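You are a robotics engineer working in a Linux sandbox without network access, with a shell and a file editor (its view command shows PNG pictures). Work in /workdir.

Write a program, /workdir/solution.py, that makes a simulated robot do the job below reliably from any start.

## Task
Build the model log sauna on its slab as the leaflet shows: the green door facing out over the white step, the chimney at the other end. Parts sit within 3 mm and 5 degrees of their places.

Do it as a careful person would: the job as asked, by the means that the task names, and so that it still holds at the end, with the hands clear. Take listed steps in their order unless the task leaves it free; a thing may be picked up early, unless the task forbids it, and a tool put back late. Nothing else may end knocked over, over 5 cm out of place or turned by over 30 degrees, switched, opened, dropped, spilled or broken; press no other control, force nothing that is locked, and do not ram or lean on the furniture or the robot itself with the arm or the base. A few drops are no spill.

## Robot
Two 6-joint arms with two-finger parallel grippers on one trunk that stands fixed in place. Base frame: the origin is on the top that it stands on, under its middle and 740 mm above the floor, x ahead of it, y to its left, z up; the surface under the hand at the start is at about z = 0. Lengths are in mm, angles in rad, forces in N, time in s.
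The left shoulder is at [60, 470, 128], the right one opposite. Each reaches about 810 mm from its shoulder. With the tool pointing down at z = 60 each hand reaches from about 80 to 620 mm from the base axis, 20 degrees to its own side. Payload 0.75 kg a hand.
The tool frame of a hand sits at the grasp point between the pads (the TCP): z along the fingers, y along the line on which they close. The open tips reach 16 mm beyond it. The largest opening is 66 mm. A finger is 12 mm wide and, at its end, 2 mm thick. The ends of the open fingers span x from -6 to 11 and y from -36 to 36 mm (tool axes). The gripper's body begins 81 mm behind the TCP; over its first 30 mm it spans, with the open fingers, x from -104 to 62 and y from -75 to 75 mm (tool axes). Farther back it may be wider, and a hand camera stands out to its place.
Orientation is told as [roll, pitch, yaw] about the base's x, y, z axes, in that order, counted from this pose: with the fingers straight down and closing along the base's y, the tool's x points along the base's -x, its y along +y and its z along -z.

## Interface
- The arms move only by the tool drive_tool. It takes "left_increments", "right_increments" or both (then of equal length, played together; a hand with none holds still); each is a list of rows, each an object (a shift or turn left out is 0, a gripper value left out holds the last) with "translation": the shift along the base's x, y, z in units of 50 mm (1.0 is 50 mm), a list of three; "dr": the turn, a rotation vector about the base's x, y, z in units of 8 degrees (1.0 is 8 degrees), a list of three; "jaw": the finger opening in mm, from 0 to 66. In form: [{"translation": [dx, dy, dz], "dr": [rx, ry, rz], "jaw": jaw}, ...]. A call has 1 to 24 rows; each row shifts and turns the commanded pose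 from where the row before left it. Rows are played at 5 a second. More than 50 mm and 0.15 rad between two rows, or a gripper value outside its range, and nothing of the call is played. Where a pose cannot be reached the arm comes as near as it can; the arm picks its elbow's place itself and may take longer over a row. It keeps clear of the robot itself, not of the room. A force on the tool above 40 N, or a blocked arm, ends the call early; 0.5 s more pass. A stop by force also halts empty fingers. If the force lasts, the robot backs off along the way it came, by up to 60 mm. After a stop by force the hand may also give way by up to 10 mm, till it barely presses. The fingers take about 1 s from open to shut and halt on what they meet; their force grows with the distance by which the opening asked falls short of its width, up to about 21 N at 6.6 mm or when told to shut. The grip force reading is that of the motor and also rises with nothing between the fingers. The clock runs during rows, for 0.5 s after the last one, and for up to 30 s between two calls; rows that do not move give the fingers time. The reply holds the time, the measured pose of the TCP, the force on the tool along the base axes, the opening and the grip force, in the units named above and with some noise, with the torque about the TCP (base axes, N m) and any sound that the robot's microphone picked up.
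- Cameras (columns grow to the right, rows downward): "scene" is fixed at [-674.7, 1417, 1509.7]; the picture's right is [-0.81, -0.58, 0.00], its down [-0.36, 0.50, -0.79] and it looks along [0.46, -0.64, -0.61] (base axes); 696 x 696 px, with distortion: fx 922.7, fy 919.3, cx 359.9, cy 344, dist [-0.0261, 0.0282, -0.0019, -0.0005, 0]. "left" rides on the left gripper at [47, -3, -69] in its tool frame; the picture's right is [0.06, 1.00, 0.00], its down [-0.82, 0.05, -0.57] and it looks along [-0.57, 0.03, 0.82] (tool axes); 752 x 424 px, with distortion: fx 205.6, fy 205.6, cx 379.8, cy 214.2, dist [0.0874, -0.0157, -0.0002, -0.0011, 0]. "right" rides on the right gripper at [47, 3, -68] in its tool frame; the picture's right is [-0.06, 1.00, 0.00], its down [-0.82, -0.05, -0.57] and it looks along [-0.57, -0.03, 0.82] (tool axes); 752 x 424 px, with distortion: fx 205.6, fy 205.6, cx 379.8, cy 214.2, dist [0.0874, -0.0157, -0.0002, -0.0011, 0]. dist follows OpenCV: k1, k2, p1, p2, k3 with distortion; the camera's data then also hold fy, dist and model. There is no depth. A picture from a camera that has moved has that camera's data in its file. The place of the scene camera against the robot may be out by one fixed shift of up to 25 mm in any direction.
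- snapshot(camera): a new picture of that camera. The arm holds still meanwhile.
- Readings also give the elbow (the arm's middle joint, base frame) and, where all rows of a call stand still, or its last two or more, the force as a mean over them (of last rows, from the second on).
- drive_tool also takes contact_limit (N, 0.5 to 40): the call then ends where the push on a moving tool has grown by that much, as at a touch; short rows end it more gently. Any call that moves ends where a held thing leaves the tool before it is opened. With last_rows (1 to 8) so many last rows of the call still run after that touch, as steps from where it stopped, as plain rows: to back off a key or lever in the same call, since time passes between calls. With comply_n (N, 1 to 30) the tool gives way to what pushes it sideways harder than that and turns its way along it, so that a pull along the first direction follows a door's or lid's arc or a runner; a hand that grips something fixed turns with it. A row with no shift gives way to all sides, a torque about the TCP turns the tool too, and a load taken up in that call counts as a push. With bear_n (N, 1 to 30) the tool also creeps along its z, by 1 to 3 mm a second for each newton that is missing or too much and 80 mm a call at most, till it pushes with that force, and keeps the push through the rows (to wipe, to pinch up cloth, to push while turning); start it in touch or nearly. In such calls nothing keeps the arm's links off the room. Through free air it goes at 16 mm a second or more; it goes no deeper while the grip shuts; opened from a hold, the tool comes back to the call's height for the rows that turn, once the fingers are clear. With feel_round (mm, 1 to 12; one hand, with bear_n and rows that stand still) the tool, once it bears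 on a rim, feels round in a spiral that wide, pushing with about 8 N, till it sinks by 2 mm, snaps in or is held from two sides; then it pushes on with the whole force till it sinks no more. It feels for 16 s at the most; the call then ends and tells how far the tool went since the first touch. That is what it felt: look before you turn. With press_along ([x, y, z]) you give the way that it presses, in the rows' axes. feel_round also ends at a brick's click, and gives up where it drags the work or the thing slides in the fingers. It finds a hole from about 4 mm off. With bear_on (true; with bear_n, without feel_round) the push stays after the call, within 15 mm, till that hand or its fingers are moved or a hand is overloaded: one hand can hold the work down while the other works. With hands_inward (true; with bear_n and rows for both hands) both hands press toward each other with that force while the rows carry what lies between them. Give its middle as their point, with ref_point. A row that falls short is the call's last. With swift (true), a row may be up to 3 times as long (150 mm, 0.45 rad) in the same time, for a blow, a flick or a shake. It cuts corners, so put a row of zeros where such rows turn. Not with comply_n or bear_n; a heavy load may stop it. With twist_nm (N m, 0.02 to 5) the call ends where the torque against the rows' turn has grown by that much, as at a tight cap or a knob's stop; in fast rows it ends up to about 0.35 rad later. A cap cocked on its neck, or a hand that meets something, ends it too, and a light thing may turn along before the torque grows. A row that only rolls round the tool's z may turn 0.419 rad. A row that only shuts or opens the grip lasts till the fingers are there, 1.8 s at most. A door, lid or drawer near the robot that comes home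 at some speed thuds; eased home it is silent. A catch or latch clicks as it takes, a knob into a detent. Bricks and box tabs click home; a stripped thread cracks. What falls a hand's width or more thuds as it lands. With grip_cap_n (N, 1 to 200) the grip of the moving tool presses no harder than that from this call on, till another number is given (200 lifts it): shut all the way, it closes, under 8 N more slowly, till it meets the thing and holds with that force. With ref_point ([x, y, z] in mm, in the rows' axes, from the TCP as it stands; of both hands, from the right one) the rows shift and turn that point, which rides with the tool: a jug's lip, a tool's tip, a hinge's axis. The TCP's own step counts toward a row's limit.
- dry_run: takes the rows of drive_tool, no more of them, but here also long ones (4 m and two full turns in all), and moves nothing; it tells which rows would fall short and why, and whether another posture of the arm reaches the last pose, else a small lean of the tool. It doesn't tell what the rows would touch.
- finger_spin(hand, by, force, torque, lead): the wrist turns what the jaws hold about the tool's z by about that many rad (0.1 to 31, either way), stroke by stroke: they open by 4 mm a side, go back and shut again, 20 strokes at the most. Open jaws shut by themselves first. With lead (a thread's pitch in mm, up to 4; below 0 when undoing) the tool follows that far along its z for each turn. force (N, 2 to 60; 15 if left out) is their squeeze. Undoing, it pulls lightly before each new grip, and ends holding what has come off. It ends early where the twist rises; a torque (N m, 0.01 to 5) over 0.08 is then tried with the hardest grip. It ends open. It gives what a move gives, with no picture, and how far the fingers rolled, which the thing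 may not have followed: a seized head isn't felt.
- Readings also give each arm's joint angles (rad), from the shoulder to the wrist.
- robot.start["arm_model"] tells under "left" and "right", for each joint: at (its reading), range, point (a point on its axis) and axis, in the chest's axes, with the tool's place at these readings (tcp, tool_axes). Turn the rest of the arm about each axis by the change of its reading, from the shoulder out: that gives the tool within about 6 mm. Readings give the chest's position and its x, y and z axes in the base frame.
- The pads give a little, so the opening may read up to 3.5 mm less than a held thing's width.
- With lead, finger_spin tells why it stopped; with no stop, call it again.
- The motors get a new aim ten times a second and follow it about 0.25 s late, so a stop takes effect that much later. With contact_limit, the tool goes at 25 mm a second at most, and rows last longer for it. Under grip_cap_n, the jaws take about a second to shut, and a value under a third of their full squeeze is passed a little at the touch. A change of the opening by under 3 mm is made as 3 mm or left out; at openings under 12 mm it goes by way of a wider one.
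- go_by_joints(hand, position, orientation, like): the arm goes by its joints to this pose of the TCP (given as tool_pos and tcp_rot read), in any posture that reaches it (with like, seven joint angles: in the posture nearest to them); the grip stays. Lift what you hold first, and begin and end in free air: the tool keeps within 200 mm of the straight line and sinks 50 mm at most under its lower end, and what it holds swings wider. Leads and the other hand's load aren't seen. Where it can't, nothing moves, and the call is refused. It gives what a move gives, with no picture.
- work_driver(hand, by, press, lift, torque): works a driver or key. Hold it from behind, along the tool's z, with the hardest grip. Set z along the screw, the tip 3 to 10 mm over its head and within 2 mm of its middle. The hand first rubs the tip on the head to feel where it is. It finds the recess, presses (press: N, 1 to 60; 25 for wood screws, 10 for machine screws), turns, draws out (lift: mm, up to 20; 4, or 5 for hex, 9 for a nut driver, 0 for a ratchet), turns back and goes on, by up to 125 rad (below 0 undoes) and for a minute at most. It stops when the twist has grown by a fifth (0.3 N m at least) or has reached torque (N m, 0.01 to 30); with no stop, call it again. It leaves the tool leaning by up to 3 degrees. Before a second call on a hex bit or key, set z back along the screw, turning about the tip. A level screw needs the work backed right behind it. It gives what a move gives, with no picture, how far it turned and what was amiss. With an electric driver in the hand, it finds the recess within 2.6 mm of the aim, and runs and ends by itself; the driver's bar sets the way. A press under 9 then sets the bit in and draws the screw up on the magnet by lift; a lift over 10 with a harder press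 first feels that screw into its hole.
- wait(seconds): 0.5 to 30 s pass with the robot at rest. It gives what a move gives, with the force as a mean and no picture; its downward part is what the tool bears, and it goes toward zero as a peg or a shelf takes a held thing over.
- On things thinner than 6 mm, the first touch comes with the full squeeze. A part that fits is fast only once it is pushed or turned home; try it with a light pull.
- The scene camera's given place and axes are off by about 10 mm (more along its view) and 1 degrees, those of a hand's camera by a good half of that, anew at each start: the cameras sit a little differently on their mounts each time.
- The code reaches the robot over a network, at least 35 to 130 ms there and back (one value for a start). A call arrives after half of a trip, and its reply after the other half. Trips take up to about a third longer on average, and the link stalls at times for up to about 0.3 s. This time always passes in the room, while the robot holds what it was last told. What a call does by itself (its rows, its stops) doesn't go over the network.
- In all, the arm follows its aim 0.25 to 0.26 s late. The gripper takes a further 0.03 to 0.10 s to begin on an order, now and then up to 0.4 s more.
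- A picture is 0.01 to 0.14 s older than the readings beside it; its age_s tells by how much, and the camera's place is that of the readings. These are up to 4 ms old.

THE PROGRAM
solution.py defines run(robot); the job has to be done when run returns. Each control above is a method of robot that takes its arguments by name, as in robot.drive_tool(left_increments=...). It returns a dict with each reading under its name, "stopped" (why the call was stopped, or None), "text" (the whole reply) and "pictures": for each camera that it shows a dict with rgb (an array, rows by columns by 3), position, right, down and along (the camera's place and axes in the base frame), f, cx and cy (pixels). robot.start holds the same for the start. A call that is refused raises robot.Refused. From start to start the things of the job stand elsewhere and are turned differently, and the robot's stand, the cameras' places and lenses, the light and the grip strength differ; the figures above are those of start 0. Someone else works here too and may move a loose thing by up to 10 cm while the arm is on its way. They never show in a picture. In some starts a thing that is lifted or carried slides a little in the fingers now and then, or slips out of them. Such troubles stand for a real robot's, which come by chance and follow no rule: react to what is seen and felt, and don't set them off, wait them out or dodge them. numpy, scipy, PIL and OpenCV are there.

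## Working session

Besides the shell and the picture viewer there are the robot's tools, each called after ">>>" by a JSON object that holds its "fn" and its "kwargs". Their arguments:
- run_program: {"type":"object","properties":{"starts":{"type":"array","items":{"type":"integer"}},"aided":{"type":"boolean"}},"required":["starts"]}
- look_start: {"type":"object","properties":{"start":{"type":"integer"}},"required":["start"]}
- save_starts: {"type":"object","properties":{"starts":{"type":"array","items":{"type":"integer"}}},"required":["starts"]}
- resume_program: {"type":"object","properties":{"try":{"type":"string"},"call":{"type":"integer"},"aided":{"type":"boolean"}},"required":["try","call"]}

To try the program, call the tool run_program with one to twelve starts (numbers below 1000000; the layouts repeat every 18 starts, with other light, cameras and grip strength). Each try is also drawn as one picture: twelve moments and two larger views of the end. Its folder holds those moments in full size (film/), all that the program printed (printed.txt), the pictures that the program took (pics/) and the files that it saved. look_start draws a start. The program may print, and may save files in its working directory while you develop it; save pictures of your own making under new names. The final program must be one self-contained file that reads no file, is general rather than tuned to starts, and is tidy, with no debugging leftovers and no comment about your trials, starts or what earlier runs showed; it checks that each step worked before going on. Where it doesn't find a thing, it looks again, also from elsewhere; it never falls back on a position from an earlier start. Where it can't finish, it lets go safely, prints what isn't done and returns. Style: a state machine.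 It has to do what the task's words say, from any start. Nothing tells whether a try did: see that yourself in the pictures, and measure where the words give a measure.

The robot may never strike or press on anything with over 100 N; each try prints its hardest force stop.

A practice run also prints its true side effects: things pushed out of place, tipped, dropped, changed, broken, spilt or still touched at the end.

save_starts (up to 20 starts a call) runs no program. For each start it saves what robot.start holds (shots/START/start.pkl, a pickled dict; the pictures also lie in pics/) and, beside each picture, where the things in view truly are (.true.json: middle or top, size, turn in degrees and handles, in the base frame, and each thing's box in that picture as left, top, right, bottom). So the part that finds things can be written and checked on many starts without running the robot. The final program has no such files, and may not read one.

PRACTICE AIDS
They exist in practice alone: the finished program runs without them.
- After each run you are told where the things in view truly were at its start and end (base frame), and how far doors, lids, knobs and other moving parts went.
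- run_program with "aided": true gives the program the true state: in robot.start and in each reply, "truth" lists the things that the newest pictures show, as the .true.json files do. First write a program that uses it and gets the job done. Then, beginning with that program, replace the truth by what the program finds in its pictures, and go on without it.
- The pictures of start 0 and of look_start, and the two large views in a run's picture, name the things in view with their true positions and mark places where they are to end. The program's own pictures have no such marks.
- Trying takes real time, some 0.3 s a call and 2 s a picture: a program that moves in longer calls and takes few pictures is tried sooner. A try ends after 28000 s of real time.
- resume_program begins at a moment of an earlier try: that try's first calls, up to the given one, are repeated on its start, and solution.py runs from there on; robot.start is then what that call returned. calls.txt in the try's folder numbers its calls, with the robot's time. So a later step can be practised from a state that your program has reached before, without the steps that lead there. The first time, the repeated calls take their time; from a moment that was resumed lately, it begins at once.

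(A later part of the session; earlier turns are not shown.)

```bash
cd /workdir && cat src/a_head.py src/b_shapes.py src/c_edges.py
```

```text
"""Builds the model log sauna with two arms, guided by their hand cameras."""
import itertools
from collections import namedtuple
from contextlib import suppress

import cv2
import numpy as np
from scipy.ndimage import distance_transform_edt, gaussian_filter, map_coordinates
from scipy.optimize import least_squares
from scipy.spatial import ConvexHull, KDTree
from scipy.spatial.transform import Rotation


# ---------------------------------------------------------------- poses

def pose(at=(0, 0, 0), turn=(0, 0, 0)):
    """4 x 4 pose from a position and a rotation vector or matrix."""
    T = np.eye(4)
    T[:3, :3] = turn if np.ndim(turn) == 2 else cv2.Rodrigues(np.array(turn, float))[0]
    T[:3, 3] = at
    return T


def flat(x, y, z, yaw):
    return pose((x, y, z), (0, 0, yaw))


def inv(T):
    return pose(-T[:3, :3].T @ T[:3, 3], T[:3, :3].T)


def apply(T, points):
    return np.asarray(points, float) @ T[:3, :3].T + T[:3, 3]


def rotvec(R):
    return Rotation.from_matrix(R[:3, :3]).as_rotvec()


def nudge(step):
    """Pose of a small step (shift, rotation vector)."""
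    return pose(step[:3], step[3:])


def step_of(T):
    return np.r_[T[:3, 3], rotvec(T)]


def adjoint(T):
    """Carries a small step from T's own frame into its parent's."""
    R = T[:3, :3]
    return np.block([[R, np.cross(T[:3, 3], R.T).T], [np.zeros((3, 3)), R]])


def rolled(T, angle):
    return T @ pose(turn=(angle, 0, 0))


def roll_of(T):
    """How far a pose is turned about its own x from where its y is level."""
    return np.arctan2(T[2, 1], T[2, 2])


def unit(v):
    return v / np.maximum(np.linalg.norm(v, axis=-1, keepdims=True), 1e-12)


# ---------------------------------------------------------------- the kit's shapes (mm)

TABLE, WOOD, PALE, PALE_NOTCH, PALE_END, SLATE, WHITE, GREEN, SHINGLE, BRICK, STONE, SOOT, FINGER = range(13)

DIM = dict(half_w=10., half_h=11.7, web=6., round=6.3, notch=10.55, chamfer=1.5, short=55., long=70.,
           slab_x=89.6, slab_y=114.5, slab_t=17.9, house_y=8., step_x=24.9, step_y0=-108., step_y1=-84.5, step_h=7.,
           door_x=17., door_y0=-12.5, door_y1=-4.5, door_z=11.3,
           g_eave=18., g_top=55.7, g_slot=8.3, g_floor=43.7, b_w=7., b_h=8.5, b_web=3.95, b_round=4.4, b_notch=10.6, b_chamfer=1.35,
           r_x=92.3, r_y=104.9, r_slope=0.533, r_t=4.35, r_board=5.85, r_top=68.1, r_board_y=104.9, s_y=51.8, s_out=13.5, r_gap=13.5,
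           s_top=67.2, c_body=10., c_cap=12., c_cap_t=3.6, c_flue=6., c_h=46.,
           l_lean=170., l_top=295., l_half=210.)


class Shape:
    """A solid made of convex pieces, each given as (material, corner points)."""

    def __init__(self, pieces):
        self.planes, self.materials, ends, normals, sharp = [], [], [], [], []
        count = 0
        for material, points in pieces:
            hull = ConvexHull(np.array(points, float))
            faces = np.where((material == PALE) & (abs(hull.equations[:, 0]) > 0.9), PALE_END, material)
            planes, first = np.unique(hull.equations.round(6), axis=0, return_index=True)
            self.planes.append(planes)
            self.materials.append(faces[first])
            for face, corners in enumerate(hull.simplices):
                for k, other in enumerate(hull.neighbors[face]):
                    pair = hull.equations[[face, other], :3]
                    if other > face and pair[0] @ pair[1] < 0.9999:
                        ends.append(np.delete(corners, k) + count)
                        normals.append(pair)
                        sharp.append(pair[0] @ pair[1] < 0.65 or faces[face] != faces[other])
            count += len(points)
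        self.points = np.vstack([points for _, points in pieces]).astype(float)
        self.ends, self.normals, self.sharp = np.array(ends), np.array(normals), np.array(sharp)
        self.low, self.high = self.points.min(0), self.points.max(0)
        self.middle = (self.low + self.high) / 2
        wires = [np.linspace(a, b, int(np.linalg.norm(b - a) / 10) + 2) for a, b in self.points[self.ends]]
        self.wires = np.unique(np.vstack(wires).round(), axis=0)

    def depth(self, points):
        """How far points lie inside the solid; below zero, about how far outside."""
        return -np.min([(points @ planes[:, :3].T + planes[:, 3]).max(-1) for planes in self.planes], axis=0)

    def span(self, frame):
        """How far the solid reaches from a frame's origin toward its -y and its +y."""
        return [100 - self.cast(apply(frame, (0, 100 * s, 0)), -s * frame[None, :3, 1])[0][0] for s in (-1, 1)]

    def cast(self, origin, rays):
        """Distance, material and surface normal of each ray's first hit."""
        depth, material, normal = np.full(len(rays), np.inf), np.zeros(len(rays), int), np.zeros((len(rays), 3))
        with np.errstate(divide='ignore', invalid='ignore'):
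            a, b = (self.low - origin) / rays, (self.high - origin) / rays
            near = np.flatnonzero(np.minimum(a, b).max(1).clip(0) <= np.maximum(a, b).min(1))
            for planes, made_of in zip(self.planes, self.materials) if len(near) else ():
                slope = rays[near] @ planes[:, :3].T
                reach = -(planes[:, :3] @ origin + planes[:, 3]) / slope
                entries = np.where(slope < 0, reach, -np.inf)
                enter = entries.max(1)
                hit = (enter > 0) & (enter < np.where(slope >= 0, reach, np.inf).min(1)) & (enter < depth[near])
                face = entries[hit].argmax(1)
                depth[near[hit]], material[near[hit]], normal[near[hit]] = enter[hit], made_of[face], planes[face, :3]
        return depth, material, normal


def box(xs, ys, zs):
    return list(itertools.product(xs, ys, zs))


def log_pieces(material, notch_at, half_w, half_h, web, radius, d, floor=-np.inf):
    """A log along x about its own middle, notched from above and below near both ends."""
    arc = np.radians([0, 30, 60, 90])
    section = [(sy * (half_w - radius + radius * np.cos(a)), max(sz * (half_h - radius + radius * np.sin(a)), floor))
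               for sy in (-1, 1) for sz in (-1, 1) for a in arc]
    lip = half_h - d['chamfer']

    def end(x, inward):
        return ([(x, y, np.clip(z, -lip, lip)) for y, z in section]
                + [(x + inward * d['chamfer'], y, z) for y, z in section])

    inner, outer = notch_at - d['notch'], notch_at + d['notch']
    pieces = [(material, end(-inner, 1) + end(inner, -1))]
    for s in (-1, 1):
        pieces.append((material, end(s * outer, s) + [(s * (notch_at + 25), y, z) for y, z in section]))
        pieces.append((PALE_NOTCH if material == PALE else material, box((s * inner, s * outer), (-half_w, half_w), (max(-web, floor), web))))
    return pieces


def kit(d):
    """The shapes by name. Logs have their origin on their axis, all else under its middle."""
    def log(notch_at, **more):
        return log_pieces(WOOD, notch_at, d['half_w'], d['half_h'], d['web'], d['round'], d, **more)

    def prism(outline, half):
        return [(x, y, z) for x, z in outline for y in (-half, half)]

    slab = [(SLATE, box((-d['slab_x'], d['slab_x']), (-d['slab_y'], d['slab_y']), (0, d['slab_t']))),
            (WHITE, box((-d['step_x'], d['step_x']), (d['step_y0'], d['step_y1']), (d['slab_t'], d['slab_t'] + d['step_h'])))]
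    for s in (-1, 1):
        slab += [(m, np.array(p) + (0, d['house_y'] + s * d['long'], 18)) for m, p in log(d['short'], floor=-1)]
    door = [(GREEN, box((-d['door_x'], d['door_x']), (d['door_y0'], d['door_y1']), (-d['door_z'], d['door_z'])))]
    foot, inner, outer = d['half_h'] - d['web'], d['short'] - d['notch'], d['short'] + d['notch']
    gable = [prism([(-inner, 0), (inner, 0), (inner, foot), (-inner, foot)], 10),
             prism([(-d['g_slot'], foot), (d['g_slot'], foot), (d['g_slot'], d['g_floor']), (-d['g_slot'], d['g_floor'])], 10)]
    roof = [(SHINGLE, box((-d['r_board'], d['r_board']), ys, (d['r_x'] * d['r_slope'], d['r_top'])))
            for ys in ((-d['r_board_y'], d['s_y'] - d['r_gap']), (d['s_y'] + d['r_gap'], d['r_board_y']))]
    for s in (-1, 1):
        gable.append(prism([(s * outer, 0), (s * 80, 0), (s * 80, foot), (s * outer, foot)], 10))
        gable.append(prism([(s * d['g_slot'], foot), (s * 80, foot), (s * 80, d['g_eave']), (s * d['g_slot'], d['g_top'])], 10))
        peak, tilt = (d['r_x'] - d['r_t'] * d['r_slope']) * d['r_slope'], d['r_t'] * d['r_slope']
        roof.append((SHINGLE, prism([(0, peak), (0, peak + d['r_t'] + tilt * d['r_slope']), (s * d['r_x'], d['r_t']), (s * (d['r_x'] - tilt), 0)], d['r_y'])))
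    socket = (-d['s_out'], d['s_out']), (d['s_y'] - d['s_out'], d['s_y'] + d['s_out'])
    roof += [(SHINGLE, box(*socket, (48, d['s_top'] - 0.1))), (STONE, box(*socket, (d['s_top'] - 0.1, d['s_top'])))]
    body, cap, flue = [(-d[k], d[k]) for k in ('c_body', 'c_cap', 'c_flue')]
    chimney = [(BRICK, box(body, body, (0, d['c_h'] - d['c_cap_t']))), (SHINGLE, box(cap, cap, (d['c_h'] - d['c_cap_t'], d['c_h']))),
               (SOOT, box(flue, flue, (d['c_h'], d['c_h'] + 0.1)))]
    top = (d['l_lean'], d['l_top'])
    leaflet = [(WHITE, prism([(0, 0), (2, 0), top, (top[0] + 2, top[1])], d['l_half'])),
               (WHITE, box((1, 190), (-d['l_half'], d['l_half']), (0, 2)))]
    return dict(slab=slab, long=log(d['long']), short=log(d['short']), door=log(d['short']) + door,
                gable=[(WOOD, p) for p in gable], roof=roof, chimney=chimney, leaflet=leaflet,
                beam=log_pieces(PALE, d['long'], d['b_w'], d['b_h'], d['b_web'], d['b_round'], dict(notch=d['b_notch'], chamfer=d['b_chamfer'])))


KIT = dict(long=6, door=2, short=2, gable=2, beam=1, roof=1, chimney=1)
LOGS = ('long', 'short', 'door', 'beam')
MARKS = dict(slab=WHITE, door=GREEN, roof=STONE, chimney=SOOT)      # what tells front from back, or top from bottom
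SHAPES = {name: Shape(pieces) for name, pieces in kit(DIM).items()}


def finger(s):
    """All of a finger that can block the hand camera's view, in the tool's frame with the jaws shut."""
    tip = [(x, s * y, 15.7) for x in (-2, 8) for y in (0, 1.5)]
    return Shape([(FINGER, tip + [(-26, s * 6, -50), (-26, s * 31, -50), (22, s * 31, -50), (22, s * 6, -50)]),
                  (FINGER, box((-40, 30), (s * 5.5, s * 120), (-47, -100)))])


FINGERS = [finger(-1), finger(1)]
FINGER_RIM = np.array([(-14.41, 3.35, -20), (-1.93, 0, 15.73), (8.04, 0, 15.73), (8.04, 1.38, 15.73), (15.26, 16.69, -20)])
# ---------------------------------------------------------------- outlines in pictures

# Each material's brightness, red-to-green and green-to-blue ratio, as logarithms.
COLOURS = np.array([(4.85, .18, .29), (4.4, .38, .33), (5.2, .12, .25), (5.06, .12, .25), (4.7, .12, .25), (4.4, -.06, -.14), (5.4, 0, -.02),
                    (4.4, -.55, .3), (4.65, 0, -.02), (4.1, .6, .15), (5.1, 0, 0), (4.1, 0, 0), (3.4, .03, .05)])
TO_COLOUR = np.array([(1 / 3, 1 / 3, 1 / 3), (1, -1, 0), (0, 1, -1)])
SHADING = np.diag([.6, .04, .06]) ** 2 + np.outer([0, .045, .075], [0, .045, .075])
BLACK_LEVEL = 12.


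class Lens:
    def __init__(self, picture):
        self.focal, self.centre = np.array([picture['f'], picture['fy']]), np.array([picture['cx'], picture['cy']])
        self.dist, self.size = np.array(picture['dist'], float), np.array(picture['rgb'].shape[1::-1])
        matrix = np.array([[self.focal[0], 0, self.centre[0]], [0, self.focal[1], self.centre[1]], [0, 0, 1]])
        grid = np.stack(np.meshgrid(*[np.arange(1.5, n, 4) for n in self.size]), -1)
        until = (cv2.TERM_CRITERIA_COUNT, 50, 0)
        plane = cv2.undistortPointsIter(grid.reshape(-1, 1, 2), matrix, self.dist, None, None, until).reshape(grid.shape)
        self.rays = np.dstack([plane, np.ones(grid.shape[:2])])
        self.widest = (plane ** 2).sum(-1).max()

    def project(self, points):
        """Pixels of points in the camera's frame; far off the picture for those it cannot see."""
        x, y = np.moveaxis(points[..., :2] / np.maximum(points[..., 2:], 1e-6), -1, 0)
        k1, k2, p1, p2, k3 = self.dist
        r2 = x * x + y * y
        gain = 1 + r2 * (k1 + r2 * (k2 + r2 * k3))
        bent = np.stack([x * gain + 2 * p1 * x * y + p2 * (r2 + 2 * x * x), y * gain + p1 * (r2 + 2 * y * y) + 2 * p2 * x * y], -1)
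        return np.where((r2 < self.widest)[..., None], bent * self.focal + self.centre, -1e4)


def sample(image, pixels, border=0):
    """The image's values at any pixels, and the border value outside it."""
    listed = pixels.reshape(-1, 2).astype(np.float32)
    padded = np.resize(listed, (len(listed) // 512 + 1, 512, 2))
    values = cv2.remap(image, padded, None, cv2.INTER_LINEAR, borderValue=(border,) * 4)
    return values.reshape(-1, *image.shape[2:])[:len(listed)].reshape(pixels.shape[:-1] + image.shape[2:])


def cast(scene, rays):
    """First hit of each ray among the (shape, pose in the camera's frame) of a scene."""
    depth, material = np.full(len(rays), np.inf), np.full(len(rays), TABLE)
    normal, index = np.zeros((len(rays), 3)), np.full(len(rays), -1)
    for k, (shape, T) in enumerate(scene):
        d, m, n = shape.cast(inv(T)[:3, 3], rays @ T[:3, :3])
        hit = d < depth
        depth[hit], material[hit], normal[hit], index[hit] = d[hit], m[hit], n[hit] @ T[:3, :3].T, k
    return depth, material, normal, index


class Outline:
    """Points on the visible edges of some members of a scene, and the materials on both sides."""

    def __init__(self, lens, clear, scene, members, spacing=5.):
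        columns = []
        for k in members:
            shape, T = scene[k]
            a, b = shape.points[shape.ends.T]
            facing = np.einsum('efk,ek->ef', shape.normals, inv(T)[:3, 3] - a) > 0
            edges = np.flatnonzero((facing[:, 0] != facing[:, 1]) | (facing[:, 0] & shape.sharp))
            length = np.linalg.norm(b - a, axis=1)[edges]
            counts = np.where(length > 2.4, np.ceil(length / 1.2), 0).astype(int)
            edge = np.repeat(edges, counts)
            share = np.concatenate([np.zeros(0)] + [(np.arange(n) + 0.5) / n for n in counts])
            local = a[edge] + share[:, None] * (b - a)[edge]
            columns.append((np.full(len(edge), k), edge, share, local, apply(T, local), unit(b - a)[edge] @ T[:3, :3].T))
        self.member, self.edge, self.share, self.local, self.point, self.along = map(np.concatenate, zip(*columns))
        self.pixel = lens.project(self.point)
        self.tangent = (lens.project(self.point + 0.05 * self.along) - self.pixel) / 0.05
        stride = 1.2 * np.linalg.norm(self.tangent, axis=1)
        seen = (self.pixel > 0).all(1) & (self.pixel < lens.size - 1).all(1) & (stride > 0.15) & (stride < 100)
        travelled = np.cumsum(np.where(seen, stride, 0)) // spacing
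        self.keep(seen & (np.diff(travelled, prepend=-1) > 0))
        self.keep(sample(clear, self.pixel) > 0.99)
        self.tangent = unit(self.tangent)
        self.normal = self.tangent[:, ::-1] * (1, -1)
        across = unit(np.cross(self.point, self.along))
        rate = ((lens.project(self.point + 0.05 * across) - self.pixel) * self.normal).sum(1) / 0.05
        rate = np.where(abs(rate) > 1e-3, rate, 1e-3)[:, None]
        self.across, self.sight = across / rate, across * rate
        sides = [cast(scene, self.point + s * 0.04 * self.across) for s in (-1, 1)]
        depth, self.material, normal, index = (np.stack(pair, 1) for pair in zip(*sides))
        distance = np.linalg.norm(self.point, axis=1)
        behind = (depth.clip(0, 9) - 1) * distance[:, None]
        near = np.minimum(behind[:, 0], behind[:, 1])
        self.step = abs(behind[:, 0] - behind[:, 1]) > 3
        stuff = np.where(self.material == PALE_NOTCH, PALE, self.material)
        differ = self.step | (stuff[:, 0] != stuff[:, 1]) | ((normal[:, 0] * normal[:, 1]).sum(1) < 0.65)
        own = ((index == self.member[:, None]) & (behind < 9)).any(1)
        self.keep((near > -1.5) & own & differ)

    def keep(self, chosen):
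        vars(self).update({name: column[chosen] for name, column in vars(self).items()})

    def responses(self, image, clear, reach):
        """Edge strength along each point's normal, in steps of one pixel: as a change from one material to the other, and of brightness alone."""
        offsets = np.arange(-reach - 3, reach + 4)
        line = self.pixel[:, None] + offsets[:, None] * self.normal[:, None]
        profile = sum(sample(image, line + t * self.tangent[:, None], 100) for t in (-1.5, 0, 1.5)) / 3
        slope = profile[:, 2:] - profile[:, :-2]
        level = (profile[:, 2:] + profile[:, :-2]) / 2
        faint = (self.material[:, 0] == self.material[:, 1]) | (np.isin(self.material.max(1), (PALE, PALE_NOTCH)) & (self.material.min(1) == TABLE))
        change = np.where(faint[:, None], 0, COLOURS[self.material[:, 1]] - COLOURS[self.material[:, 0]])
        axis = change @ np.linalg.inv(SHADING)
        axes = np.stack([axis / ((axis * change).sum(1, keepdims=True) + 1e-9), np.outer(np.where(faint, 2.5, 1.4), (1, 0, 0))]) @ TO_COLOUR
        strength = np.einsum('nkc,anc->ank', slope / level, axes)
        strength[1] = abs(strength[1])
        free = sample(clear, line) > 0.99
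        return slope, level, axes, faint, np.where(free[:, 2:] & free[:, :-2], strength, 0)

    def match(self, image, clear, reach):
        """Finds each point's edge within its reach (pixels): sets its miss, its weight and its plane of sight."""
        reach = np.broadcast_to(reach, len(self.point))[:, None]
        widest = int(np.ceil(reach.max(initial=1)))
        slope, level, axes, faint, strengths = self.responses(image, clear, widest)
        strength = strengths.max(0)
        offsets, rows = np.arange(-widest, widest + 1), np.arange(len(strength))
        inner = strength[:, 2:-2]
        peaks = inner.clip(0, 1) * (inner >= strength[:, 1:-3]) * (inner >= strength[:, 3:-1]) * (abs(offsets) <= reach + 0.5)
        best = (peaks * np.exp(-0.5 * (offsets / (0.8 * reach)) ** 2)).argmax(1)
        window = slope[rows[:, None], best[:, None] + np.arange(5)] / level[rows, best + 2][:, None]
        fine = np.einsum('nkc,nc->nk', window, axes[strengths[:, rows, best + 2].argmax(0), rows])
        fine *= np.sign(fine[:, 2:3])
        top = fine[:, 1:4].argmax(1) + 1
        left, middle, right = (fine[rows, top + k] for k in (-1, 0, 1))
        vertex = (0.5 * (left - right) / np.minimum(left - 2 * middle + right, -1e-6)).clip(-0.7, 0.7)
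        self.offset = offsets[best] + top - 2 + vertex
        self.worth = np.where(faint, 0.3, 1)
        self.weight = ((peaks[rows, best] - 0.1) / 0.2).clip(0, 1) * self.worth
        sight = unit(np.cross(self.point + self.offset[:, None] * self.across, self.along))
        self.sight = sight / (sight * self.across).sum(1, keepdims=True)
        self.miss = (self.sight * self.point).sum(1)

    def slopes(self):
        """How each point's miss changes as its thing steps along and about the camera's axes."""
        return np.c_[self.sight, np.cross(self.point, self.sight)]
```

```bash
cd /workdir && cat src/d_kin.py src/e_arm.py
```

```text
# ---------------------------------------------------------------- arm kinematics

JOINTS = [0, 1, 3, 4, 5, 6]
DOWN = np.diag([-1., 1., -1., 1.])


class Chain:
    """Kinematics of one arm, taken from the robot's own description of it."""

    def __init__(self, start, side):
        model = start['arm_model'][side]
        chest = pose(start['chest position'])
        axes, points = unit(np.array(model['axis'])[JOINTS]), apply(chest, np.array(model['point'])[JOINTS])
        self.limits = np.array(model['range'])[JOINTS]
        T, zero_axes, zero_points = np.eye(4), [], []
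        for axis, point, angle in zip(axes, points, np.array(model['at'])[JOINTS]):
            zero_axes.append(T[:3, :3] @ axis)
            zero_points.append(apply(T, point))
            T = T @ pose(point) @ pose(turn=-angle * axis) @ pose(-point)
        self.sign = np.round(np.sum(zero_axes, axis=1))
        self.shoulder = zero_points[1].round()
        self.upper = (zero_points[2] - self.shoulder) * (1, 0, 1)
        self.fore = np.linalg.norm(zero_points[4] - zero_points[2])
        self.hand = np.linalg.norm(apply(chest, model['tcp']) - points[4])

    def frames(self, q):
        """The frame of each joint and, last, of the tool."""
        T, frames = np.eye(4), []
        offsets = [self.shoulder, (0, 0, 0), self.upper, (0, 0, self.fore), (0, 0, 0), (0, 0, 0)]
        for offset, axis, angle in zip(offsets, np.eye(3)[[2, 1, 1, 2, 1, 2]], q * self.sign):
            T = T @ pose(offset, axis * angle)
            frames.append(T)
        return frames + [T @ pose((0, 0, self.hand))]

    def tool(self, q):
        return self.frames(q)[-1]

    def jacobian(self, q):
        """The tool's step, in its own frame, for a turn of each joint."""
        *joints, tool = self.frames(q)
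        return np.array([adjoint(inv(tool) @ T)[:, 3 + k] * s for T, k, s in zip(joints, (2, 1, 1, 2, 1, 2), self.sign)]).T

    def slack(self, T):
        """How far the wrist could still be stretched out at this tool pose."""
        return np.linalg.norm(self.upper) + self.fore - np.linalg.norm(T[:3, 3] - self.hand * T[:3, 2] - self.shoulder)

    def solve(self, T):
        """Joint angles, elbow up, that reach the pose or come nearest to it."""
        wrist = T[:3, 3] - self.hand * T[:3, 2] - self.shoulder
        upper, far = np.linalg.norm(self.upper), np.linalg.norm(wrist)
        heading, lean = np.arctan2(wrist[1], wrist[0]), np.arctan2(np.hypot(*wrist[:2]), wrist[2])
        first = lean - np.arccos(np.clip((far ** 2 + upper ** 2 - self.fore ** 2) / (2 * far * upper), -1, 1))
        second = lean + np.arccos(np.clip((far ** 2 - upper ** 2 + self.fore ** 2) / (2 * far * self.fore), -1, 1))
        M = (pose(turn=(0, 0, heading)) @ pose(turn=(0, second, 0)))[:3, :3].T @ T[:3, :3]
        shoulder = first - np.arctan2(self.upper[0], self.upper[2])
        return self.sign * [heading, shoulder, second - shoulder, np.arctan2(M[1, 2], M[0, 2]),
                            np.arccos(np.clip(M[2, 2], -1, 1)), np.arctan2(M[2, 1], -M[2, 0])]


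def read_tool(reply, side):
    return pose(reply[side + '_tool_pos'], Rotation.from_euler('xyz', reply[side + '_tcp_rot']).as_matrix()) @ DOWN


# ---------------------------------------------------------------- moving an arm

PLAY = np.array([4.5, 12, 6, 1.5, 1.5, 4]) / 1000      # how far each joint trails its command, rad
SCATTER = np.array([.7, 2, 3, 2.5, 2.5, 3]) / 1000     # how exactly it makes a small step, rad
SLIP = np.array([1.4, 2.5, 3.5, 4, 4, 4]) / 1000     # a joint that has moved this far is sliding, rad
OPEN = 66.
# Points of the hand, in the tool's frame, and how far the robot keeps each of them from the arm's own foot.
BULK = np.array([(x, s * y, z, keep) for x, y, z, keep in ((1, 37, -65, 160), (-130, 45, -112, 95), (119, 27, -73, 73)) for s in (-1, 1)])


class Stopped(Exception):
    """A move ended early: the tool met something or lost what it held."""


def between(A, B, share):
    """The pose that lies this share of the straight way from A to B."""
    turn = pose(turn=share * rotvec(B @ inv(A)))[:3, :3]
    return pose(A[:3, 3] + share * (B[:3, 3] - A[:3, 3]), turn @ A[:3, :3])


def gap(A, B):
    """Shift and turn from A to B along the world's axes."""
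    return np.r_[B[:3, 3] - A[:3, 3], rotvec(B @ inv(A))]


def raised(T, height):
    return pose((0, 0, height)) @ T


class Arm:
    """One arm. Poses are true poses in the world; the errors of its readings are learnt from pictures."""

    def __init__(self, robot, side):
        self.robot, self.side, self.sign = robot, side, 1 if side == 'left' else -1
        self.chain = Chain(robot.start, side)
        self.aim = read_tool(robot.start, side)
        self.errors, self.lead, self.troubles = np.zeros(23), np.zeros(6), []
        self.take(robot.start)

    def take(self, reply):
        self.q = self.chain.solve(read_tool(reply, self.side))
        self.width = reply[self.side + '_gripper_width']

    def ends(self):
        """The errors at the shoulder and at the tool."""
        shoulder = pose(self.chain.shoulder)
        return shoulder @ nudge(np.r_[self.errors[6:11], 0]) @ inv(shoulder), nudge(self.errors[11:17] + self.errors[17:])

    def tool(self, q=None):
        base, tip = self.ends()
        return base @ self.chain.tool((self.q if q is None else q) + self.errors[:6]) @ tip

    def sensitivity(self, q):
        """The tool's step, in its own frame, for a change of each error."""
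        at_shoulder = adjoint(inv(self.tool(q)) @ pose(self.chain.shoulder))[:, :5]
        return np.hstack([self.chain.jacobian(q + self.errors[:6]), at_shoulder, np.eye(6), np.eye(6)])

    def joints(self, T):
        base, tip = self.ends()
        return self.chain.solve(inv(base) @ T @ inv(tip)) - self.errors[:6]

    def command(self, q):
        """About the command that holds the joints at these angles: the farther out the tool is, the lower it hangs."""
        T = self.chain.tool(q)
        return raised(T, 0.035 * self.radius(T) - 13)

    def slack(self, T):
        """Reach to spare at this pose, both for the true arm and for its command."""
        base, tip = self.ends()
        return min(self.chain.slack(inv(base) @ T @ inv(tip)), self.chain.slack(self.command(self.joints(T))))

    def foot_room(self, T):
        """How much nearer to the arm's own foot the hand could come."""
        points = apply(self.command(self.joints(T)), BULK[:, :3])
        return (np.linalg.norm(points - (*self.chain.shoulder[:2], 11), axis=1) - BULK[:, 3]).min()

    def overreach(self, T):
        """By how much (mm) a pose would have to come nearer to be reached with ease."""
        bend = self.chain.solve(self.command(self.joints(T)))[4]
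        return max(0, 5 - self.slack(T), 60 * (bend + 0.06 - self.chain.limits[4, 1]))

    def radius(self, T):
        return np.linalg.norm(T[:2, 3] - self.chain.shoulder[:2])

    def drawn_in(self, T, by):
        return pose(np.r_[unit(self.chain.shoulder[:2] - T[:2, 3]) * max(by, 0), 0]) @ T

    def within_reach(self, T):
        for _ in range(12):
            excess = self.overreach(T)
            if not excess:
                break
            T = self.drawn_in(T, excess + 2)
        return T

    def drive(self, aims, jaw=None, still=0, **options):
        """Plays commanded poses, cut into rows that the robot accepts."""
        rows, q, aimed = [], self.q, self.chain.solve(self.aim)
        for A, B in zip([self.aim] + aims, aims):
            step = gap(A, B)
            count = int(max(np.linalg.norm(step[:3]) / 45, np.linalg.norm(step[3:]) / 0.14)) + 1
            rows += [dict(translation=(step[:3] / 50 / count).tolist(), dr=(step[3:] / np.radians(8) / count).tolist())] * count
        rows += [dict(translation=[0, 0, 0])] * still
        if jaw is not None:
            rows[0] = dict(rows[0], jaw=float(jaw))
        self.aim = aims[-1] if aims else self.aim
        for first in range(0, len(rows), 24):
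            reply = self.robot.drive_tool(**{self.side + '_increments': rows[first:first + 24]}, **options)
            self.take(reply)
            if reply['stopped']:
                self.aim, self.lead = read_tool(reply, self.side), np.zeros(6)
                raise Stopped(reply['stopped'])
            if 'out of reach' in reply['text']:
                self.aim, self.lead = self.command(self.q), np.zeros(6)
                return
        moved = self.q - q
        self.lead = self.lead + self.chain.solve(self.aim) - aimed - moved
        sliding = np.where(abs(moved) > 0.02, 1, np.sign(moved) == np.sign(self.lead)) * abs(moved) > SLIP
        self.lead = np.where(sliding, np.sign(moved) * PLAY, self.lead)

    def travel(self, poses, **options):
        """A long, quick move; it ends within about a centimetre."""
        drift = gap(self.command(self.q), self.aim)[:3]
        self.aim = pose(drift.clip(-7, 7) - drift) @ self.aim
        self.drive([self.command(self.joints(T)) for T in poses], **options)
        self.lead = self.lead / 2

    def must_be_near(self, T, distance):
        if np.linalg.norm(gap(self.tool(), T) * (1, 1, 1, 150, 150, 150)) > distance:
            raise Stopped('the arm did not get there')

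    def aims_for(self, steps):
        """Commands for these joint steps from here; each begins by taking up the joints' play."""
        heading = np.sign(steps[-1])
        onward = heading * np.maximum(PLAY - heading * self.lead, np.where(abs(steps[-1]) < SLIP, SLIP / 2, 0))
        way = np.where(heading != 0, onward, self.lead.clip(-0.6 * PLAY, 0.6 * PLAY) - self.lead)
        return [self.chain.tool(self.chain.solve(self.aim) + way + step) for step in steps]

    def glide(self, T, stride=12., **options):
        """A short, straight move; it ends within a few millimetres."""
        here = self.tool()
        count = int(np.linalg.norm(gap(here, T)[:3]) / stride) + 1
        self.drive(self.aims_for([self.joints(between(here, T, (k + 1) / count)) - self.q for k in range(count)]), **options)

    def settle(self, T, within, point=(0, 0, 0), tries=12):
        """Brings a point of the tool to its place in T, within (x, y, z, roll, pitch, yaw); tells whether it got there."""
        for _ in range(tries):
            self.must_be_near(T, 35)
            here = self.tool() @ pose(point)
            miss = gap(here, T @ pose(point)) / within
            if abs(miss).max() < 1:
                return True
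            J = adjoint(pose(turn=here[:3, :3]) @ pose(-np.array(point))) @ self.chain.jacobian(self.q) / np.c_[within]
            self.drive(self.aims_for([self.best_step(J, miss)]))
        return False

    def best_step(self, J, miss):
        """Of the steps that would end within bounds, the one likely to leave the least miss; joints that are not needed stay still."""
        choices = []
        for used in list(itertools.product((False, True), repeat=6))[1:]:
            step, used = np.zeros(6), np.array(used)
            step[used] = np.linalg.lstsq(J[:, used], miss, rcond=None)[0]
            scatter = used * (SCATTER + 0.1 * (PLAY - np.sign(step) * self.lead).clip(0) + 0.03 * abs(step))
            left = J @ step - miss
            choices.append((abs(left).max() > 0.85, (left ** 2).sum() + ((J * scatter) ** 2).sum(), step.tolist()))
        return np.array(min(choices)[2])

    def above(self, T, height):
        """The pose from which the shoulder alone lowers the tool by this height into T."""
        return self.tool(self.joints(T) - self.dip(T, height))

    def dip(self, T, height):
        return np.eye(6)[1] * height / self.radius(T)

    def lower(self, height):
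        """Lowers the tool by the shoulder alone, so that the other joints stay where friction holds them."""
        count, sag = int(abs(height) / 4) + 1, self.chain.solve(self.aim) - self.q - self.lead
        self.drive(self.aims_for([self.dip(self.tool(), height * (k + 1) / count) for k in range(count)]))
        self.lead = self.chain.solve(self.aim) - self.q - sag

    def jaws(self, width):
        self.drive([], jaw=width, still=2)
```

```bash
cd /workdir && cat src/f_world.py src/g_find.py
```

```text
# ---------------------------------------------------------------- what is known of the world

def spread(shift, lift, tilt, turn):
    """Standard deviations of a pose, from mm (level, up) and degrees (tilt, turn)."""
    return np.r_[shift, shift, lift, np.radians([tilt, tilt, turn])]


ARM_SPREAD = np.r_[np.radians([1.2, .6, .8, 2.5, 2.5, 2.5]), 6, 6, 2, np.radians([.3, .3]), spread(1, 1.2, .25, .1)]
VIEW_SPREAD = spread(.6, .6, .2, .15)
MOUNT_SPREAD = np.r_[3.5, 3.5, 7, .007, .007, .007]
FITS = 0.52                                            # the least share of a thing's edges that must be found


class Camera:
    """A hand camera. Its true place on the gripper is found from the fingers' outline."""

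    def __init__(self, robot, arm):
        picture = robot.start['pictures'][arm.side]
        U, _, V = np.linalg.svd(np.c_[picture['right'], picture['down'], picture['along']])
        self.robot, self.arm, self.lens, self.masks = robot, arm, Lens(picture), {}
        self.mount = inv(read_tool(robot.start, arm.side)) @ pose(picture['position'], U @ V)

    def calibrate(self, views):
        """Takes views at one opening: only the fingers are dark in nearly all of them."""
        red = np.percentile([view.rgb[..., 0] for view in views], 80, axis=0).astype(np.float32)
        red = cv2.resize(red, None, fx=3, fy=3, interpolation=cv2.INTER_CUBIC)
        dark = red < np.percentile(red, [15, 70]).mean() + 4
        distance = (distance_transform_edt(~dark) - distance_transform_edt(dark)) / 3
        rim = np.vstack([np.linspace(*FINGER_RIM[edge], count + 2)[1:-1] for edge, count in (([1, 0], 12), ([1, 2], 5), ([3, 4], 12))])
        rim = np.vstack([(rim + (0, views[0].width / 2, 0)) * (1, s, 1) for s in (-1, 1)])

        def misses(step):
            pixels = self.lens.project(apply(inv(self.mount @ nudge(step * MOUNT_SPREAD)), rim))
            return np.r_[map_coordinates(distance, 3 * pixels.T[::-1] + 1, order=1, mode='nearest'), step]

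        guesses = [np.r_[shift, 0, 0, 0] for shift in itertools.product(np.arange(-3.5, 3.6, 0.7), repeat=3)]
        best = least_squares(misses, min(guesses, key=lambda step: abs(misses(step)).clip(0, 8).sum()), loss='soft_l1')
        self.mount, self.masks = self.mount @ nudge(best.x * MOUNT_SPREAD), {}

    def clear(self, width):
        """1 where the fingers leave the view free."""
        width = 2 * int(width / 2)
        if width not in self.masks:
            fingers = [(shape, inv(self.mount) @ pose((0, s * width / 2, 0))) for shape, s in zip(FINGERS, (-1, 1))]
            free = np.isinf(cast(fingers, self.lens.rays.reshape(-1, 3))[0]).reshape(self.lens.rays.shape[:2])
            free = cv2.resize(free.astype(np.float32), tuple(self.lens.size)) > 0.5
            self.masks[width] = cv2.erode(free.astype(np.float32), np.ones((5, 5)))
        return self.masks[width]

    def sight(self, tool, width, points):
        """How well points show from this tool pose, leaving other things aside: 1 for all of them from 100 mm."""
        points = apply(inv(tool @ self.mount), points)
        return (sample(self.clear(width), self.lens.project(points)) * 100 / np.linalg.norm(points, axis=1)).mean()

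    def shoot(self):
        self.arm.take(self.robot.wait(seconds=0.5))
        return View(self, self.robot.snapshot(camera=self.arm.side)['pictures'][self.arm.side]['rgb'])


class View:
    """A picture with the state of the arm that took it."""

    def __init__(self, camera, rgb):
        self.camera, self.arm, self.lens = camera, camera.arm, camera.lens
        self.rgb, self.q, self.width = rgb, camera.arm.q, camera.arm.width

    def image(self):
        return self.rgb.astype(np.float32) + BLACK_LEVEL

    def clear(self):
        return self.camera.clear(self.width)

    def pose(self):
        return self.arm.tool(self.q) @ self.camera.mount

    def sight(self, points):
        return self.camera.sight(self.arm.tool(self.q), self.width, points)


class Body:
    """A thing. Its pose is kept against its parent: the table (None), the slab or an arm."""

    def __init__(self, kind):
        self.parent = self.local = self.goal = None
        self.become(kind)

    def become(self, kind):
        self.kind, self.shape = kind, SHAPES[kind]
        return self

    def pose(self):
        if isinstance(self.parent, Arm):
            return self.parent.tool() @ self.local
        return self.parent.pose() @ self.local if self.parent else self.local

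    def roll(self):
        return roll_of(self.pose()) if self.kind in LOGS else 0

    def stance(self):
        """The pose by which the thing is gripped: a log counts as upright, however far it has rolled."""
        return rolled(self.pose(), -self.roll())

    def points(self):
        return apply(self.pose(), self.shape.wires)


class Tally:
    """Edge points found and expected: those that fix a thing along x, along y and in turn, those of its mark, and all."""

    def __init__(self, sums):
        shares = sums[:, 0] / (sums[:, 1] + 1e-9)
        self.sums, self.score, self.mark = sums, (shares[:3].min() + shares[4]) / 2, shares[3]
        self.found, self.seen = sums[4]
        self.net = 2 * self.found - self.seen


class World:
    """The poses of all things and the errors of both arms, with their joint covariance."""

    def __init__(self, arms):
        self.arms = arms
        self.slab, self.leaflet, self.probe = Body('slab'), Body('leaflet'), Body('long')
        self.parts = [Body(kind) for kind, count in KIT.items() for _ in range(count)]
        owners = arms + [self.slab, self.leaflet, self.probe] + self.parts
        ends = np.cumsum([0] + [len(owner.errors) if owner in arms else 6 for owner in owners])
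        self.rows = {owner: np.arange(a, b) for owner, a, b in zip(owners, ends, ends[1:])}
        self.cov = np.zeros((ends[-1], ends[-1]))
        for arm in arms:
            self.doubt(self.rows[arm][:-6], ARM_SPREAD)

    def known(self):
        return [body for body in [self.slab, self.leaflet, self.probe] + self.parts if body.local is not None]

    def scene(self, without=None):
        return [(body.shape, body.pose()) for body in self.known() if body is not without]

    def doubt(self, rows, deviations):
        self.cov[rows], self.cov[:, rows] = 0, 0
        self.cov[rows, rows] = deviations ** 2

    def put(self, body, local, deviations, parent=None):
        body.parent, body.local = parent, local
        self.doubt(self.rows[body], deviations)

    def loosen(self, body, deviations):
        """Allows for a move of the thing, by so much along and about its parent's axes."""
        J = adjoint(inv(body.local)) * deviations
        self.cov[np.ix_(self.rows[body], self.rows[body])] += J @ J.T

    def state(self):
        return [arm.errors for arm in self.arms], [(body, body.local) for body in self.known()], self.cov.copy()

    def restore(self, state, step=None):
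        """Goes back to a state, and on from there by a step."""
        step = np.zeros(len(self.cov)) if step is None else step
        for arm, errors in zip(self.arms, state[0]):
            arm.errors = errors + step[self.rows[arm]]
        for body, local in state[1]:
            body.local = local @ nudge(step[self.rows[body]])
        self.cov = state[2].copy()

    def trace(self, view, members):
        """The members' outline in a view, and the function that gives its slopes against the whole state."""
        eye = inv(view.pose())
        bodies = self.known()
        poses = [eye @ body.pose() for body in bodies]
        outline = Outline(view.lens, view.clear(), [(body.shape, T) for body, T in zip(bodies, poses)], [bodies.index(m) for m in members])
        outline.body = np.array(bodies, object)[outline.member]
        by_arm = adjoint(inv(view.camera.mount)) @ view.arm.sensitivity(view.q)

        def slopes():
            J, in_camera = np.zeros((len(outline.point), len(self.cov))), outline.slopes()
            for body in members:
                own = np.flatnonzero(outline.body == body)
                J[np.ix_(own, self.rows[body])] = in_camera[own] @ adjoint(eye @ body.pose())
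                if body.parent is self.slab:
                    J[np.ix_(own, self.rows[self.slab])] = in_camera[own] @ adjoint(eye @ self.slab.pose())
                if body.parent is not view.arm:
                    J[np.ix_(own, self.rows[view.arm])] = -in_camera[own] @ by_arm
            return J
        return outline, slopes

    def fit(self, view, members, widest=30.):
        """Updates all that is known from the members' edges in a view. Gives a tally for each of them."""
        view.arm.errors = np.r_[view.arm.errors[:-6], np.zeros(6)]
        self.doubt(self.rows[view.arm][-6:], VIEW_SPREAD)
        before, image, step = self.state(), view.image(), np.zeros(len(self.cov))
        share, rounds_left = 1., 2
        while rounds_left:
            outline, slopes = self.trace(view, members)
            J = slopes()
            reach = (share * np.minimum(2.5 * np.sqrt(((J @ self.cov) * J).sum(1).clip(0)), widest)).clip(2.5)
            outline.match(image, view.clear(), reach)
            J, scale = slopes(), np.maximum(0.7, reach / 3)
            weight = outline.weight / (scale ** 2 + outline.miss ** 2) / 6
            H = J.T @ (J * weight[:, None])
            after = np.linalg.solve(np.eye(len(H)) + self.cov @ H, self.cov)
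            step = after @ (H @ step - J.T @ (weight * outline.miss))
            self.restore(before, step)
            share, rounds_left = share * 0.65, rounds_left - (reach.max(initial=0) < 3)
        self.cov = (after + after.T) / 2
        self.outline = outline
        counts = np.c_[outline.weight * (abs(outline.miss) < 2), outline.worth]
        tallies = {}
        for body in members:
            own, marked = outline.body == body, (outline.material == MARKS.get(body.kind)).any(1)
            tallies[body] = Tally(np.c_[J[:, self.rows[body][[0, 1, 5]]] ** 2, own & marked, own].T @ counts)
        return tallies

    def check(self, view, members, needed=FITS, widest=30.):
        """Like fit, but learns nothing from members that do not fit; they are left out and returned."""
        state, strays = self.state(), []
        while members:
            tallies = self.fit(view, members, widest)
            worst = min(members, key=lambda body: tallies[body].score if tallies[body].seen > 15 else 1)
            if tallies[worst].seen <= 15 or tallies[worst].score >= needed:
                break
            self.restore(state)
            strays.append(worst)
            members = [body for body in members if body is not worst]
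        return strays
# ---------------------------------------------------------------- finding things

CELL = 2.5
GRID = np.stack(np.meshgrid(np.arange(-60, 800, CELL), np.arange(-760, 760, CELL), indexing='ij'), -1)
ROBOT_FEET = [((x, s * 470), radius, height) for s in (-1, 1) for x, radius, height in ((60, 108, 25), (-50, 70, 70), (60, 60, 170))]
ROBOT_FEET.append(((0, 0), 55, 400))

# For each tint: the height at which it is sought, the materials that show it, and its kinds with the yaws (degrees) that it cannot tell apart.
Tint = namedtuple('Tint', 'height materials kinds')
TINTS = dict(grey=Tint(12, (SLATE, WHITE, SHINGLE, STONE), dict(leaflet=[0], slab=[0, 90, 180, 270], roof=[0, 90, 180, 270])),
             brick=Tint(18, (BRICK,), dict(chimney=[0, 30, 60])),
             wood=Tint(12, (WOOD, GREEN, BRICK), dict(door=[0, 180], gable=[0], long=[0], short=[0])),
             pale=Tint(12, (PALE, PALE_NOTCH, PALE_END, WHITE), dict(beam=[0])))
TINT_OF = {kind: name for name, tint in TINTS.items() for kind in tint.kinds}
ROLLS = dict(long=(0, 90, 45, -45), short=(0, 90, 45, -45), beam=(0, 90, 45, -45), door=(0, 90, -90, 45, -45), chimney=(0, 180))
GUESSED = dict(leaflet=(15, .1, .2, 3), slab=(12, .1, .05, 3), roof=(8, .1, .2, 3), chimney=(5, .1, .2, 12))
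STARTS = [flat(0, y, 0, yaw) for y, yaw in ((0, 0), (5, .07), (-5, -.07), (5, -.07), (-5, .07))]
VOXEL = 4.


def on_table(points):
    inside = (points[..., 0] > -50) & (points[..., 0] < 750) & (abs(points[..., 1]) < 720)
    for middle, radius, _ in ROBOT_FEET:
        inside &= np.linalg.norm(points[..., :2] - middle, axis=-1) > radius
    return inside


def ramp(value, low, high):
    return ((value - low) / (high - low)).clip(0, 1)


def tinted(view, tint, scene):
    """For each pixel: how much it shows a tint, judged against the table's colour; whether that can be judged;
    whether the scene has something there; whether that is of the tint; and how far away it is."""
    eye, rays = view.pose(), view.lens.rays
    depth, material, _, _ = cast([(shape, inv(eye) @ T) for shape, T in scene], rays.reshape(-1, 3))
    layers = np.stack([np.isfinite(depth), np.isin(material, TINTS[tint].materials), depth.clip(0, 5000)], -1)
    layers = cv2.resize(layers.reshape(rays.shape).astype(np.float32), tuple(view.lens.size))
    covered, explained, depth = layers[..., 0] > 0.1, layers[..., 1] > 0.1, layers[..., 2]
    rays = rays @ eye[:3, :3].T
    table = on_table(eye[:3, 3] - rays * eye[2, 3] / np.minimum(rays[..., 2:], -1e-3)) & (view.clear() > covered)[1::4, 1::4]
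    if table.sum() < 200:
        return 0 * depth, 0 * depth, covered, explained, depth
    colour = np.log(cv2.GaussianBlur(view.image(), (0, 0), 0.8)) @ TO_COLOUR.T.astype(np.float32)
    light, red, yellow = np.moveaxis(colour - np.median(colour[1::4, 1::4][table], 0), -1, 0)
    red = red - 0.55 * yellow
    if tint == 'pale':
        value = ramp(light - cv2.GaussianBlur(light, (0, 0), 10), 0, 0.15) * ramp(abs(red), 0.1, 0.05) * ramp(yellow, -0.25, -0.18)
    else:
        value = dict(grey=ramp(yellow, -0.1, -0.2), brick=ramp(red, 0.24, 0.36),
                     wood=np.maximum(ramp(red, 0.04, 0.1), ramp(red, -0.1, -0.2)))[tint]
    return value.astype(np.float32), view.clear(), covered, explained, depth


def tint_map(views, tint, scene):
    """A top view of a tint where the scene leaves the table free; steep and near views count most."""
    height = TINTS[tint].height
    plane, total = np.dstack([GRID, np.full(GRID.shape[:2], height)]), np.zeros(GRID.shape[:2] + (2,))
    for view in views:
        value, judged, covered, _, _ = tinted(view, tint, scene)
        eye, free = view.pose(), judged * ~covered
        points = apply(inv(eye), plane)
        weight = (300 * (eye[2, 3] - height) / (points ** 2).sum(-1)) ** 4
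        total += sample(np.dstack([value * free, free]), view.lens.project(points)) * weight[..., None]
    return (total[..., 0] + 4e-4) / (total[..., 1] + 1e-3) * on_table(GRID)


def stencil(shape, yaw):
    """Weights that give 1 on a map that shows just the shape's footprint, and 0 on an even one."""
    half = (shape.high - shape.low)[:2] / 2
    apart = np.maximum(7, 0.1 * half)
    count = int(np.linalg.norm(half + apart + 5) / CELL)
    cells = np.stack(np.meshgrid(*[np.arange(-count, count + 1) * CELL] * 2, indexing='ij'), -1) @ flat(0, 0, 0, yaw)[:2, :2]
    beyond = abs(cells) - half
    inside = ramp(beyond.max(-1), 0, -CELL)
    rims = [ramp(abs(beyond[..., k] - apart[k]), 5, 2.5) * (beyond[..., 1 - k] < 0) for k in (0, 1)]
    return (inside / inside.sum() - sum(rim / rim.sum() for rim in rims) / 2).astype(np.float32)


def peaks(image, shape, count):
    """The best matches of a shape's footprint on a map, as (response, pose)."""
    yaws = np.radians(np.arange(-90, 90, 5))
    responses = np.array([cv2.filter2D(image.astype(np.float32), -1, stencil(shape, yaw), borderType=cv2.BORDER_CONSTANT) for yaw in yaws])
    best, found = responses.max(0), []
    for _ in range(count):
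        cell = np.unravel_index(best.argmax(), best.shape)
        found.append((best[cell], flat(*GRID[cell], 0, yaws[responses[:, cell[0], cell[1]].argmax()])))
        offset = (GRID - GRID[cell]) @ found[-1][1][:2, :2]
        best[(abs(offset) < np.maximum(0.4 * (shape.high - shape.low)[:2], 20)).all(-1)] = 0
    return [(response, T) for response, T in found if response > 0.25]


def try_pose(world, views, body, T):
    """Puts a thing at a guessed pose and fits it to the views that show it best."""
    world.put(body, T, spread(*GUESSED.get(body.kind, (4, .1, .2, 2.5))))
    best = sorted(views, key=lambda view: -view.sight(body.points()))[:3]
    return Tally(sum(world.fit(view, [body])[body].sums for view in best))


def trials(world, views, kind, T):
    """Tallies and poses of fits that start at a guess and, if that leaves doubt, beside it. Nothing is learnt from them."""
    probe, state = world.probe.become(kind), world.state()
    for start in STARTS:
        tally, fitted = try_pose(world, views, probe, T @ start), probe.local
        probe.local = None
        world.restore(state)
        yield tally, fitted
        if tally.score > 0.72 or (start is STARTS[0] and tally.score < 0.35):
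            break


def resting(shape, turn=(0, 0, 0)):
    """The pose in which a shape rests on the table with its middle over the origin."""
    T = pose(turn=turn) @ pose(-shape.middle)
    return raised(T, -apply(T, shape.points)[:, 2].min())


def clash(shape, T, body):
    """Whether a shape at this pose would share its place with a thing."""
    D = inv(body.pose()) @ T
    return max(body.shape.depth(apply(D, shape.middle)), shape.depth(apply(inv(D), body.shape.middle))) > -2


def find(world, views, missing, needed=FITS):
    """Seeks the missing things, upright on the table, in what the known things leave unexplained. Enters those it finds."""
    for tint, (_, _, kinds) in TINTS.items():
        wanted = [body for body in missing if body.kind in kinds]
        if not wanted:
            continue
        image, guesses = tint_map(views, tint, world.scene()), []
        for kind in {body.kind for body in wanted}:
            for (response, T), yaw in itertools.product(peaks(image, SHAPES[kind], len(wanted) + 2), np.radians(kinds[kind])):
                guesses += [(2 * tally.score + response + (tally.mark - 0.5) * (kind in MARKS), kind, fitted)
                            for tally, fitted in trials(world, views, kind, T @ flat(0, 0, 0, yaw) @ resting(SHAPES[kind]))
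                            if tally.score > needed and tally.seen > 20]
        for _, kind, T in sorted(guesses, key=lambda guess: -guess[0]):
            body = next((body for body in wanted if body.kind == kind and body.local is None), None)
            if body and not any(clash(body.shape, T, other) for other in world.known()):
                try_pose(world, views, body, T)


def clues(world, views, kinds):
    """The points on the table that look most like parts of these kinds and that no known thing explains."""
    found = [peak for kind in kinds for peak in peaks(tint_map(views, TINT_OF[kind], world.scene()), SHAPES[kind], 2)]
    return [apply(T, (0, 0, 12)) for _, T in sorted(found, key=lambda peak: -peak[0])[:3]]


def evidence(views, tint, scene, points):
    """How much the views speak for an unknown thing of a tint at each point, from -1 to 1."""
    total = 0
    for view in views:
        value, judged, _, explained, depth = tinted(view, tint, scene)
        seen = apply(inv(view.pose()), points)
        pixels = view.lens.project(seen)
        total += sample(np.minimum(2 * value - 1, ~explained) * judged, pixels) * (seen[..., 2] < sample(depth, pixels))
    return total / len(views)


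def lookalikes(kind, T):
    """T and the other poses in which a kind of part would fill about the same space."""
    middle = SHAPES[kind].middle
    return [T @ rolled(flat(*middle, yaw), roll) @ pose(-middle)
            for roll in np.radians(ROLLS.get(kind, [0])) for yaw in np.radians(TINTS[TINT_OF[kind]].kinds[kind])]


def tumbled(views, kind, scene, centre, count=4000):
    """Guesses for a part that lies near a point in any way: a random search narrows down on the pose that covers the most evidence."""
    shape, chance, corner = SHAPES[kind], np.random.default_rng(0), np.r_[centre[:2] - 200, 0]
    field = gaussian_filter(evidence(views, TINT_OF[kind], scene, corner + VOXEL * np.moveaxis(np.indices((100, 100, 50)), 0, -1)), 1)
    inner = chance.uniform(shape.low, shape.high, (2000, 3))
    inner = inner[shape.depth(inner) > 0][:100] - shape.middle
    odds = field.clip(0).ravel().astype(float) ** 3 + 1e-9
    places = VOXEL * np.transpose(np.unravel_index(chance.choice(odds.size, count, p=odds / odds.sum()), field.shape))
    turns = Rotation.from_quat(chance.normal(size=(count, 4)))
    for scale in np.geomspace(1, 0.05, 25):
        places = places + 15 * scale * chance.normal(size=(count, 3))
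        turns = Rotation.from_rotvec(0.3 * scale * chance.normal(size=(count, 3))) * turns
        points = places[:, None] + inner @ turns.inv().as_matrix()
        scores = map_coordinates(field, points.T / VOXEL, order=1, cval=-1).mean(0)
        best = scores.argsort()[-count // 10:].repeat(10)
        places, turns = places[best], turns[best]
    T = pose(corner + places[-1], turns[-1].as_matrix()) @ pose(-shape.middle)
    return lookalikes(kind, rolled(T, -roll_of(T) * (kind in LOGS))) if scores.max() > 0.1 else []
```

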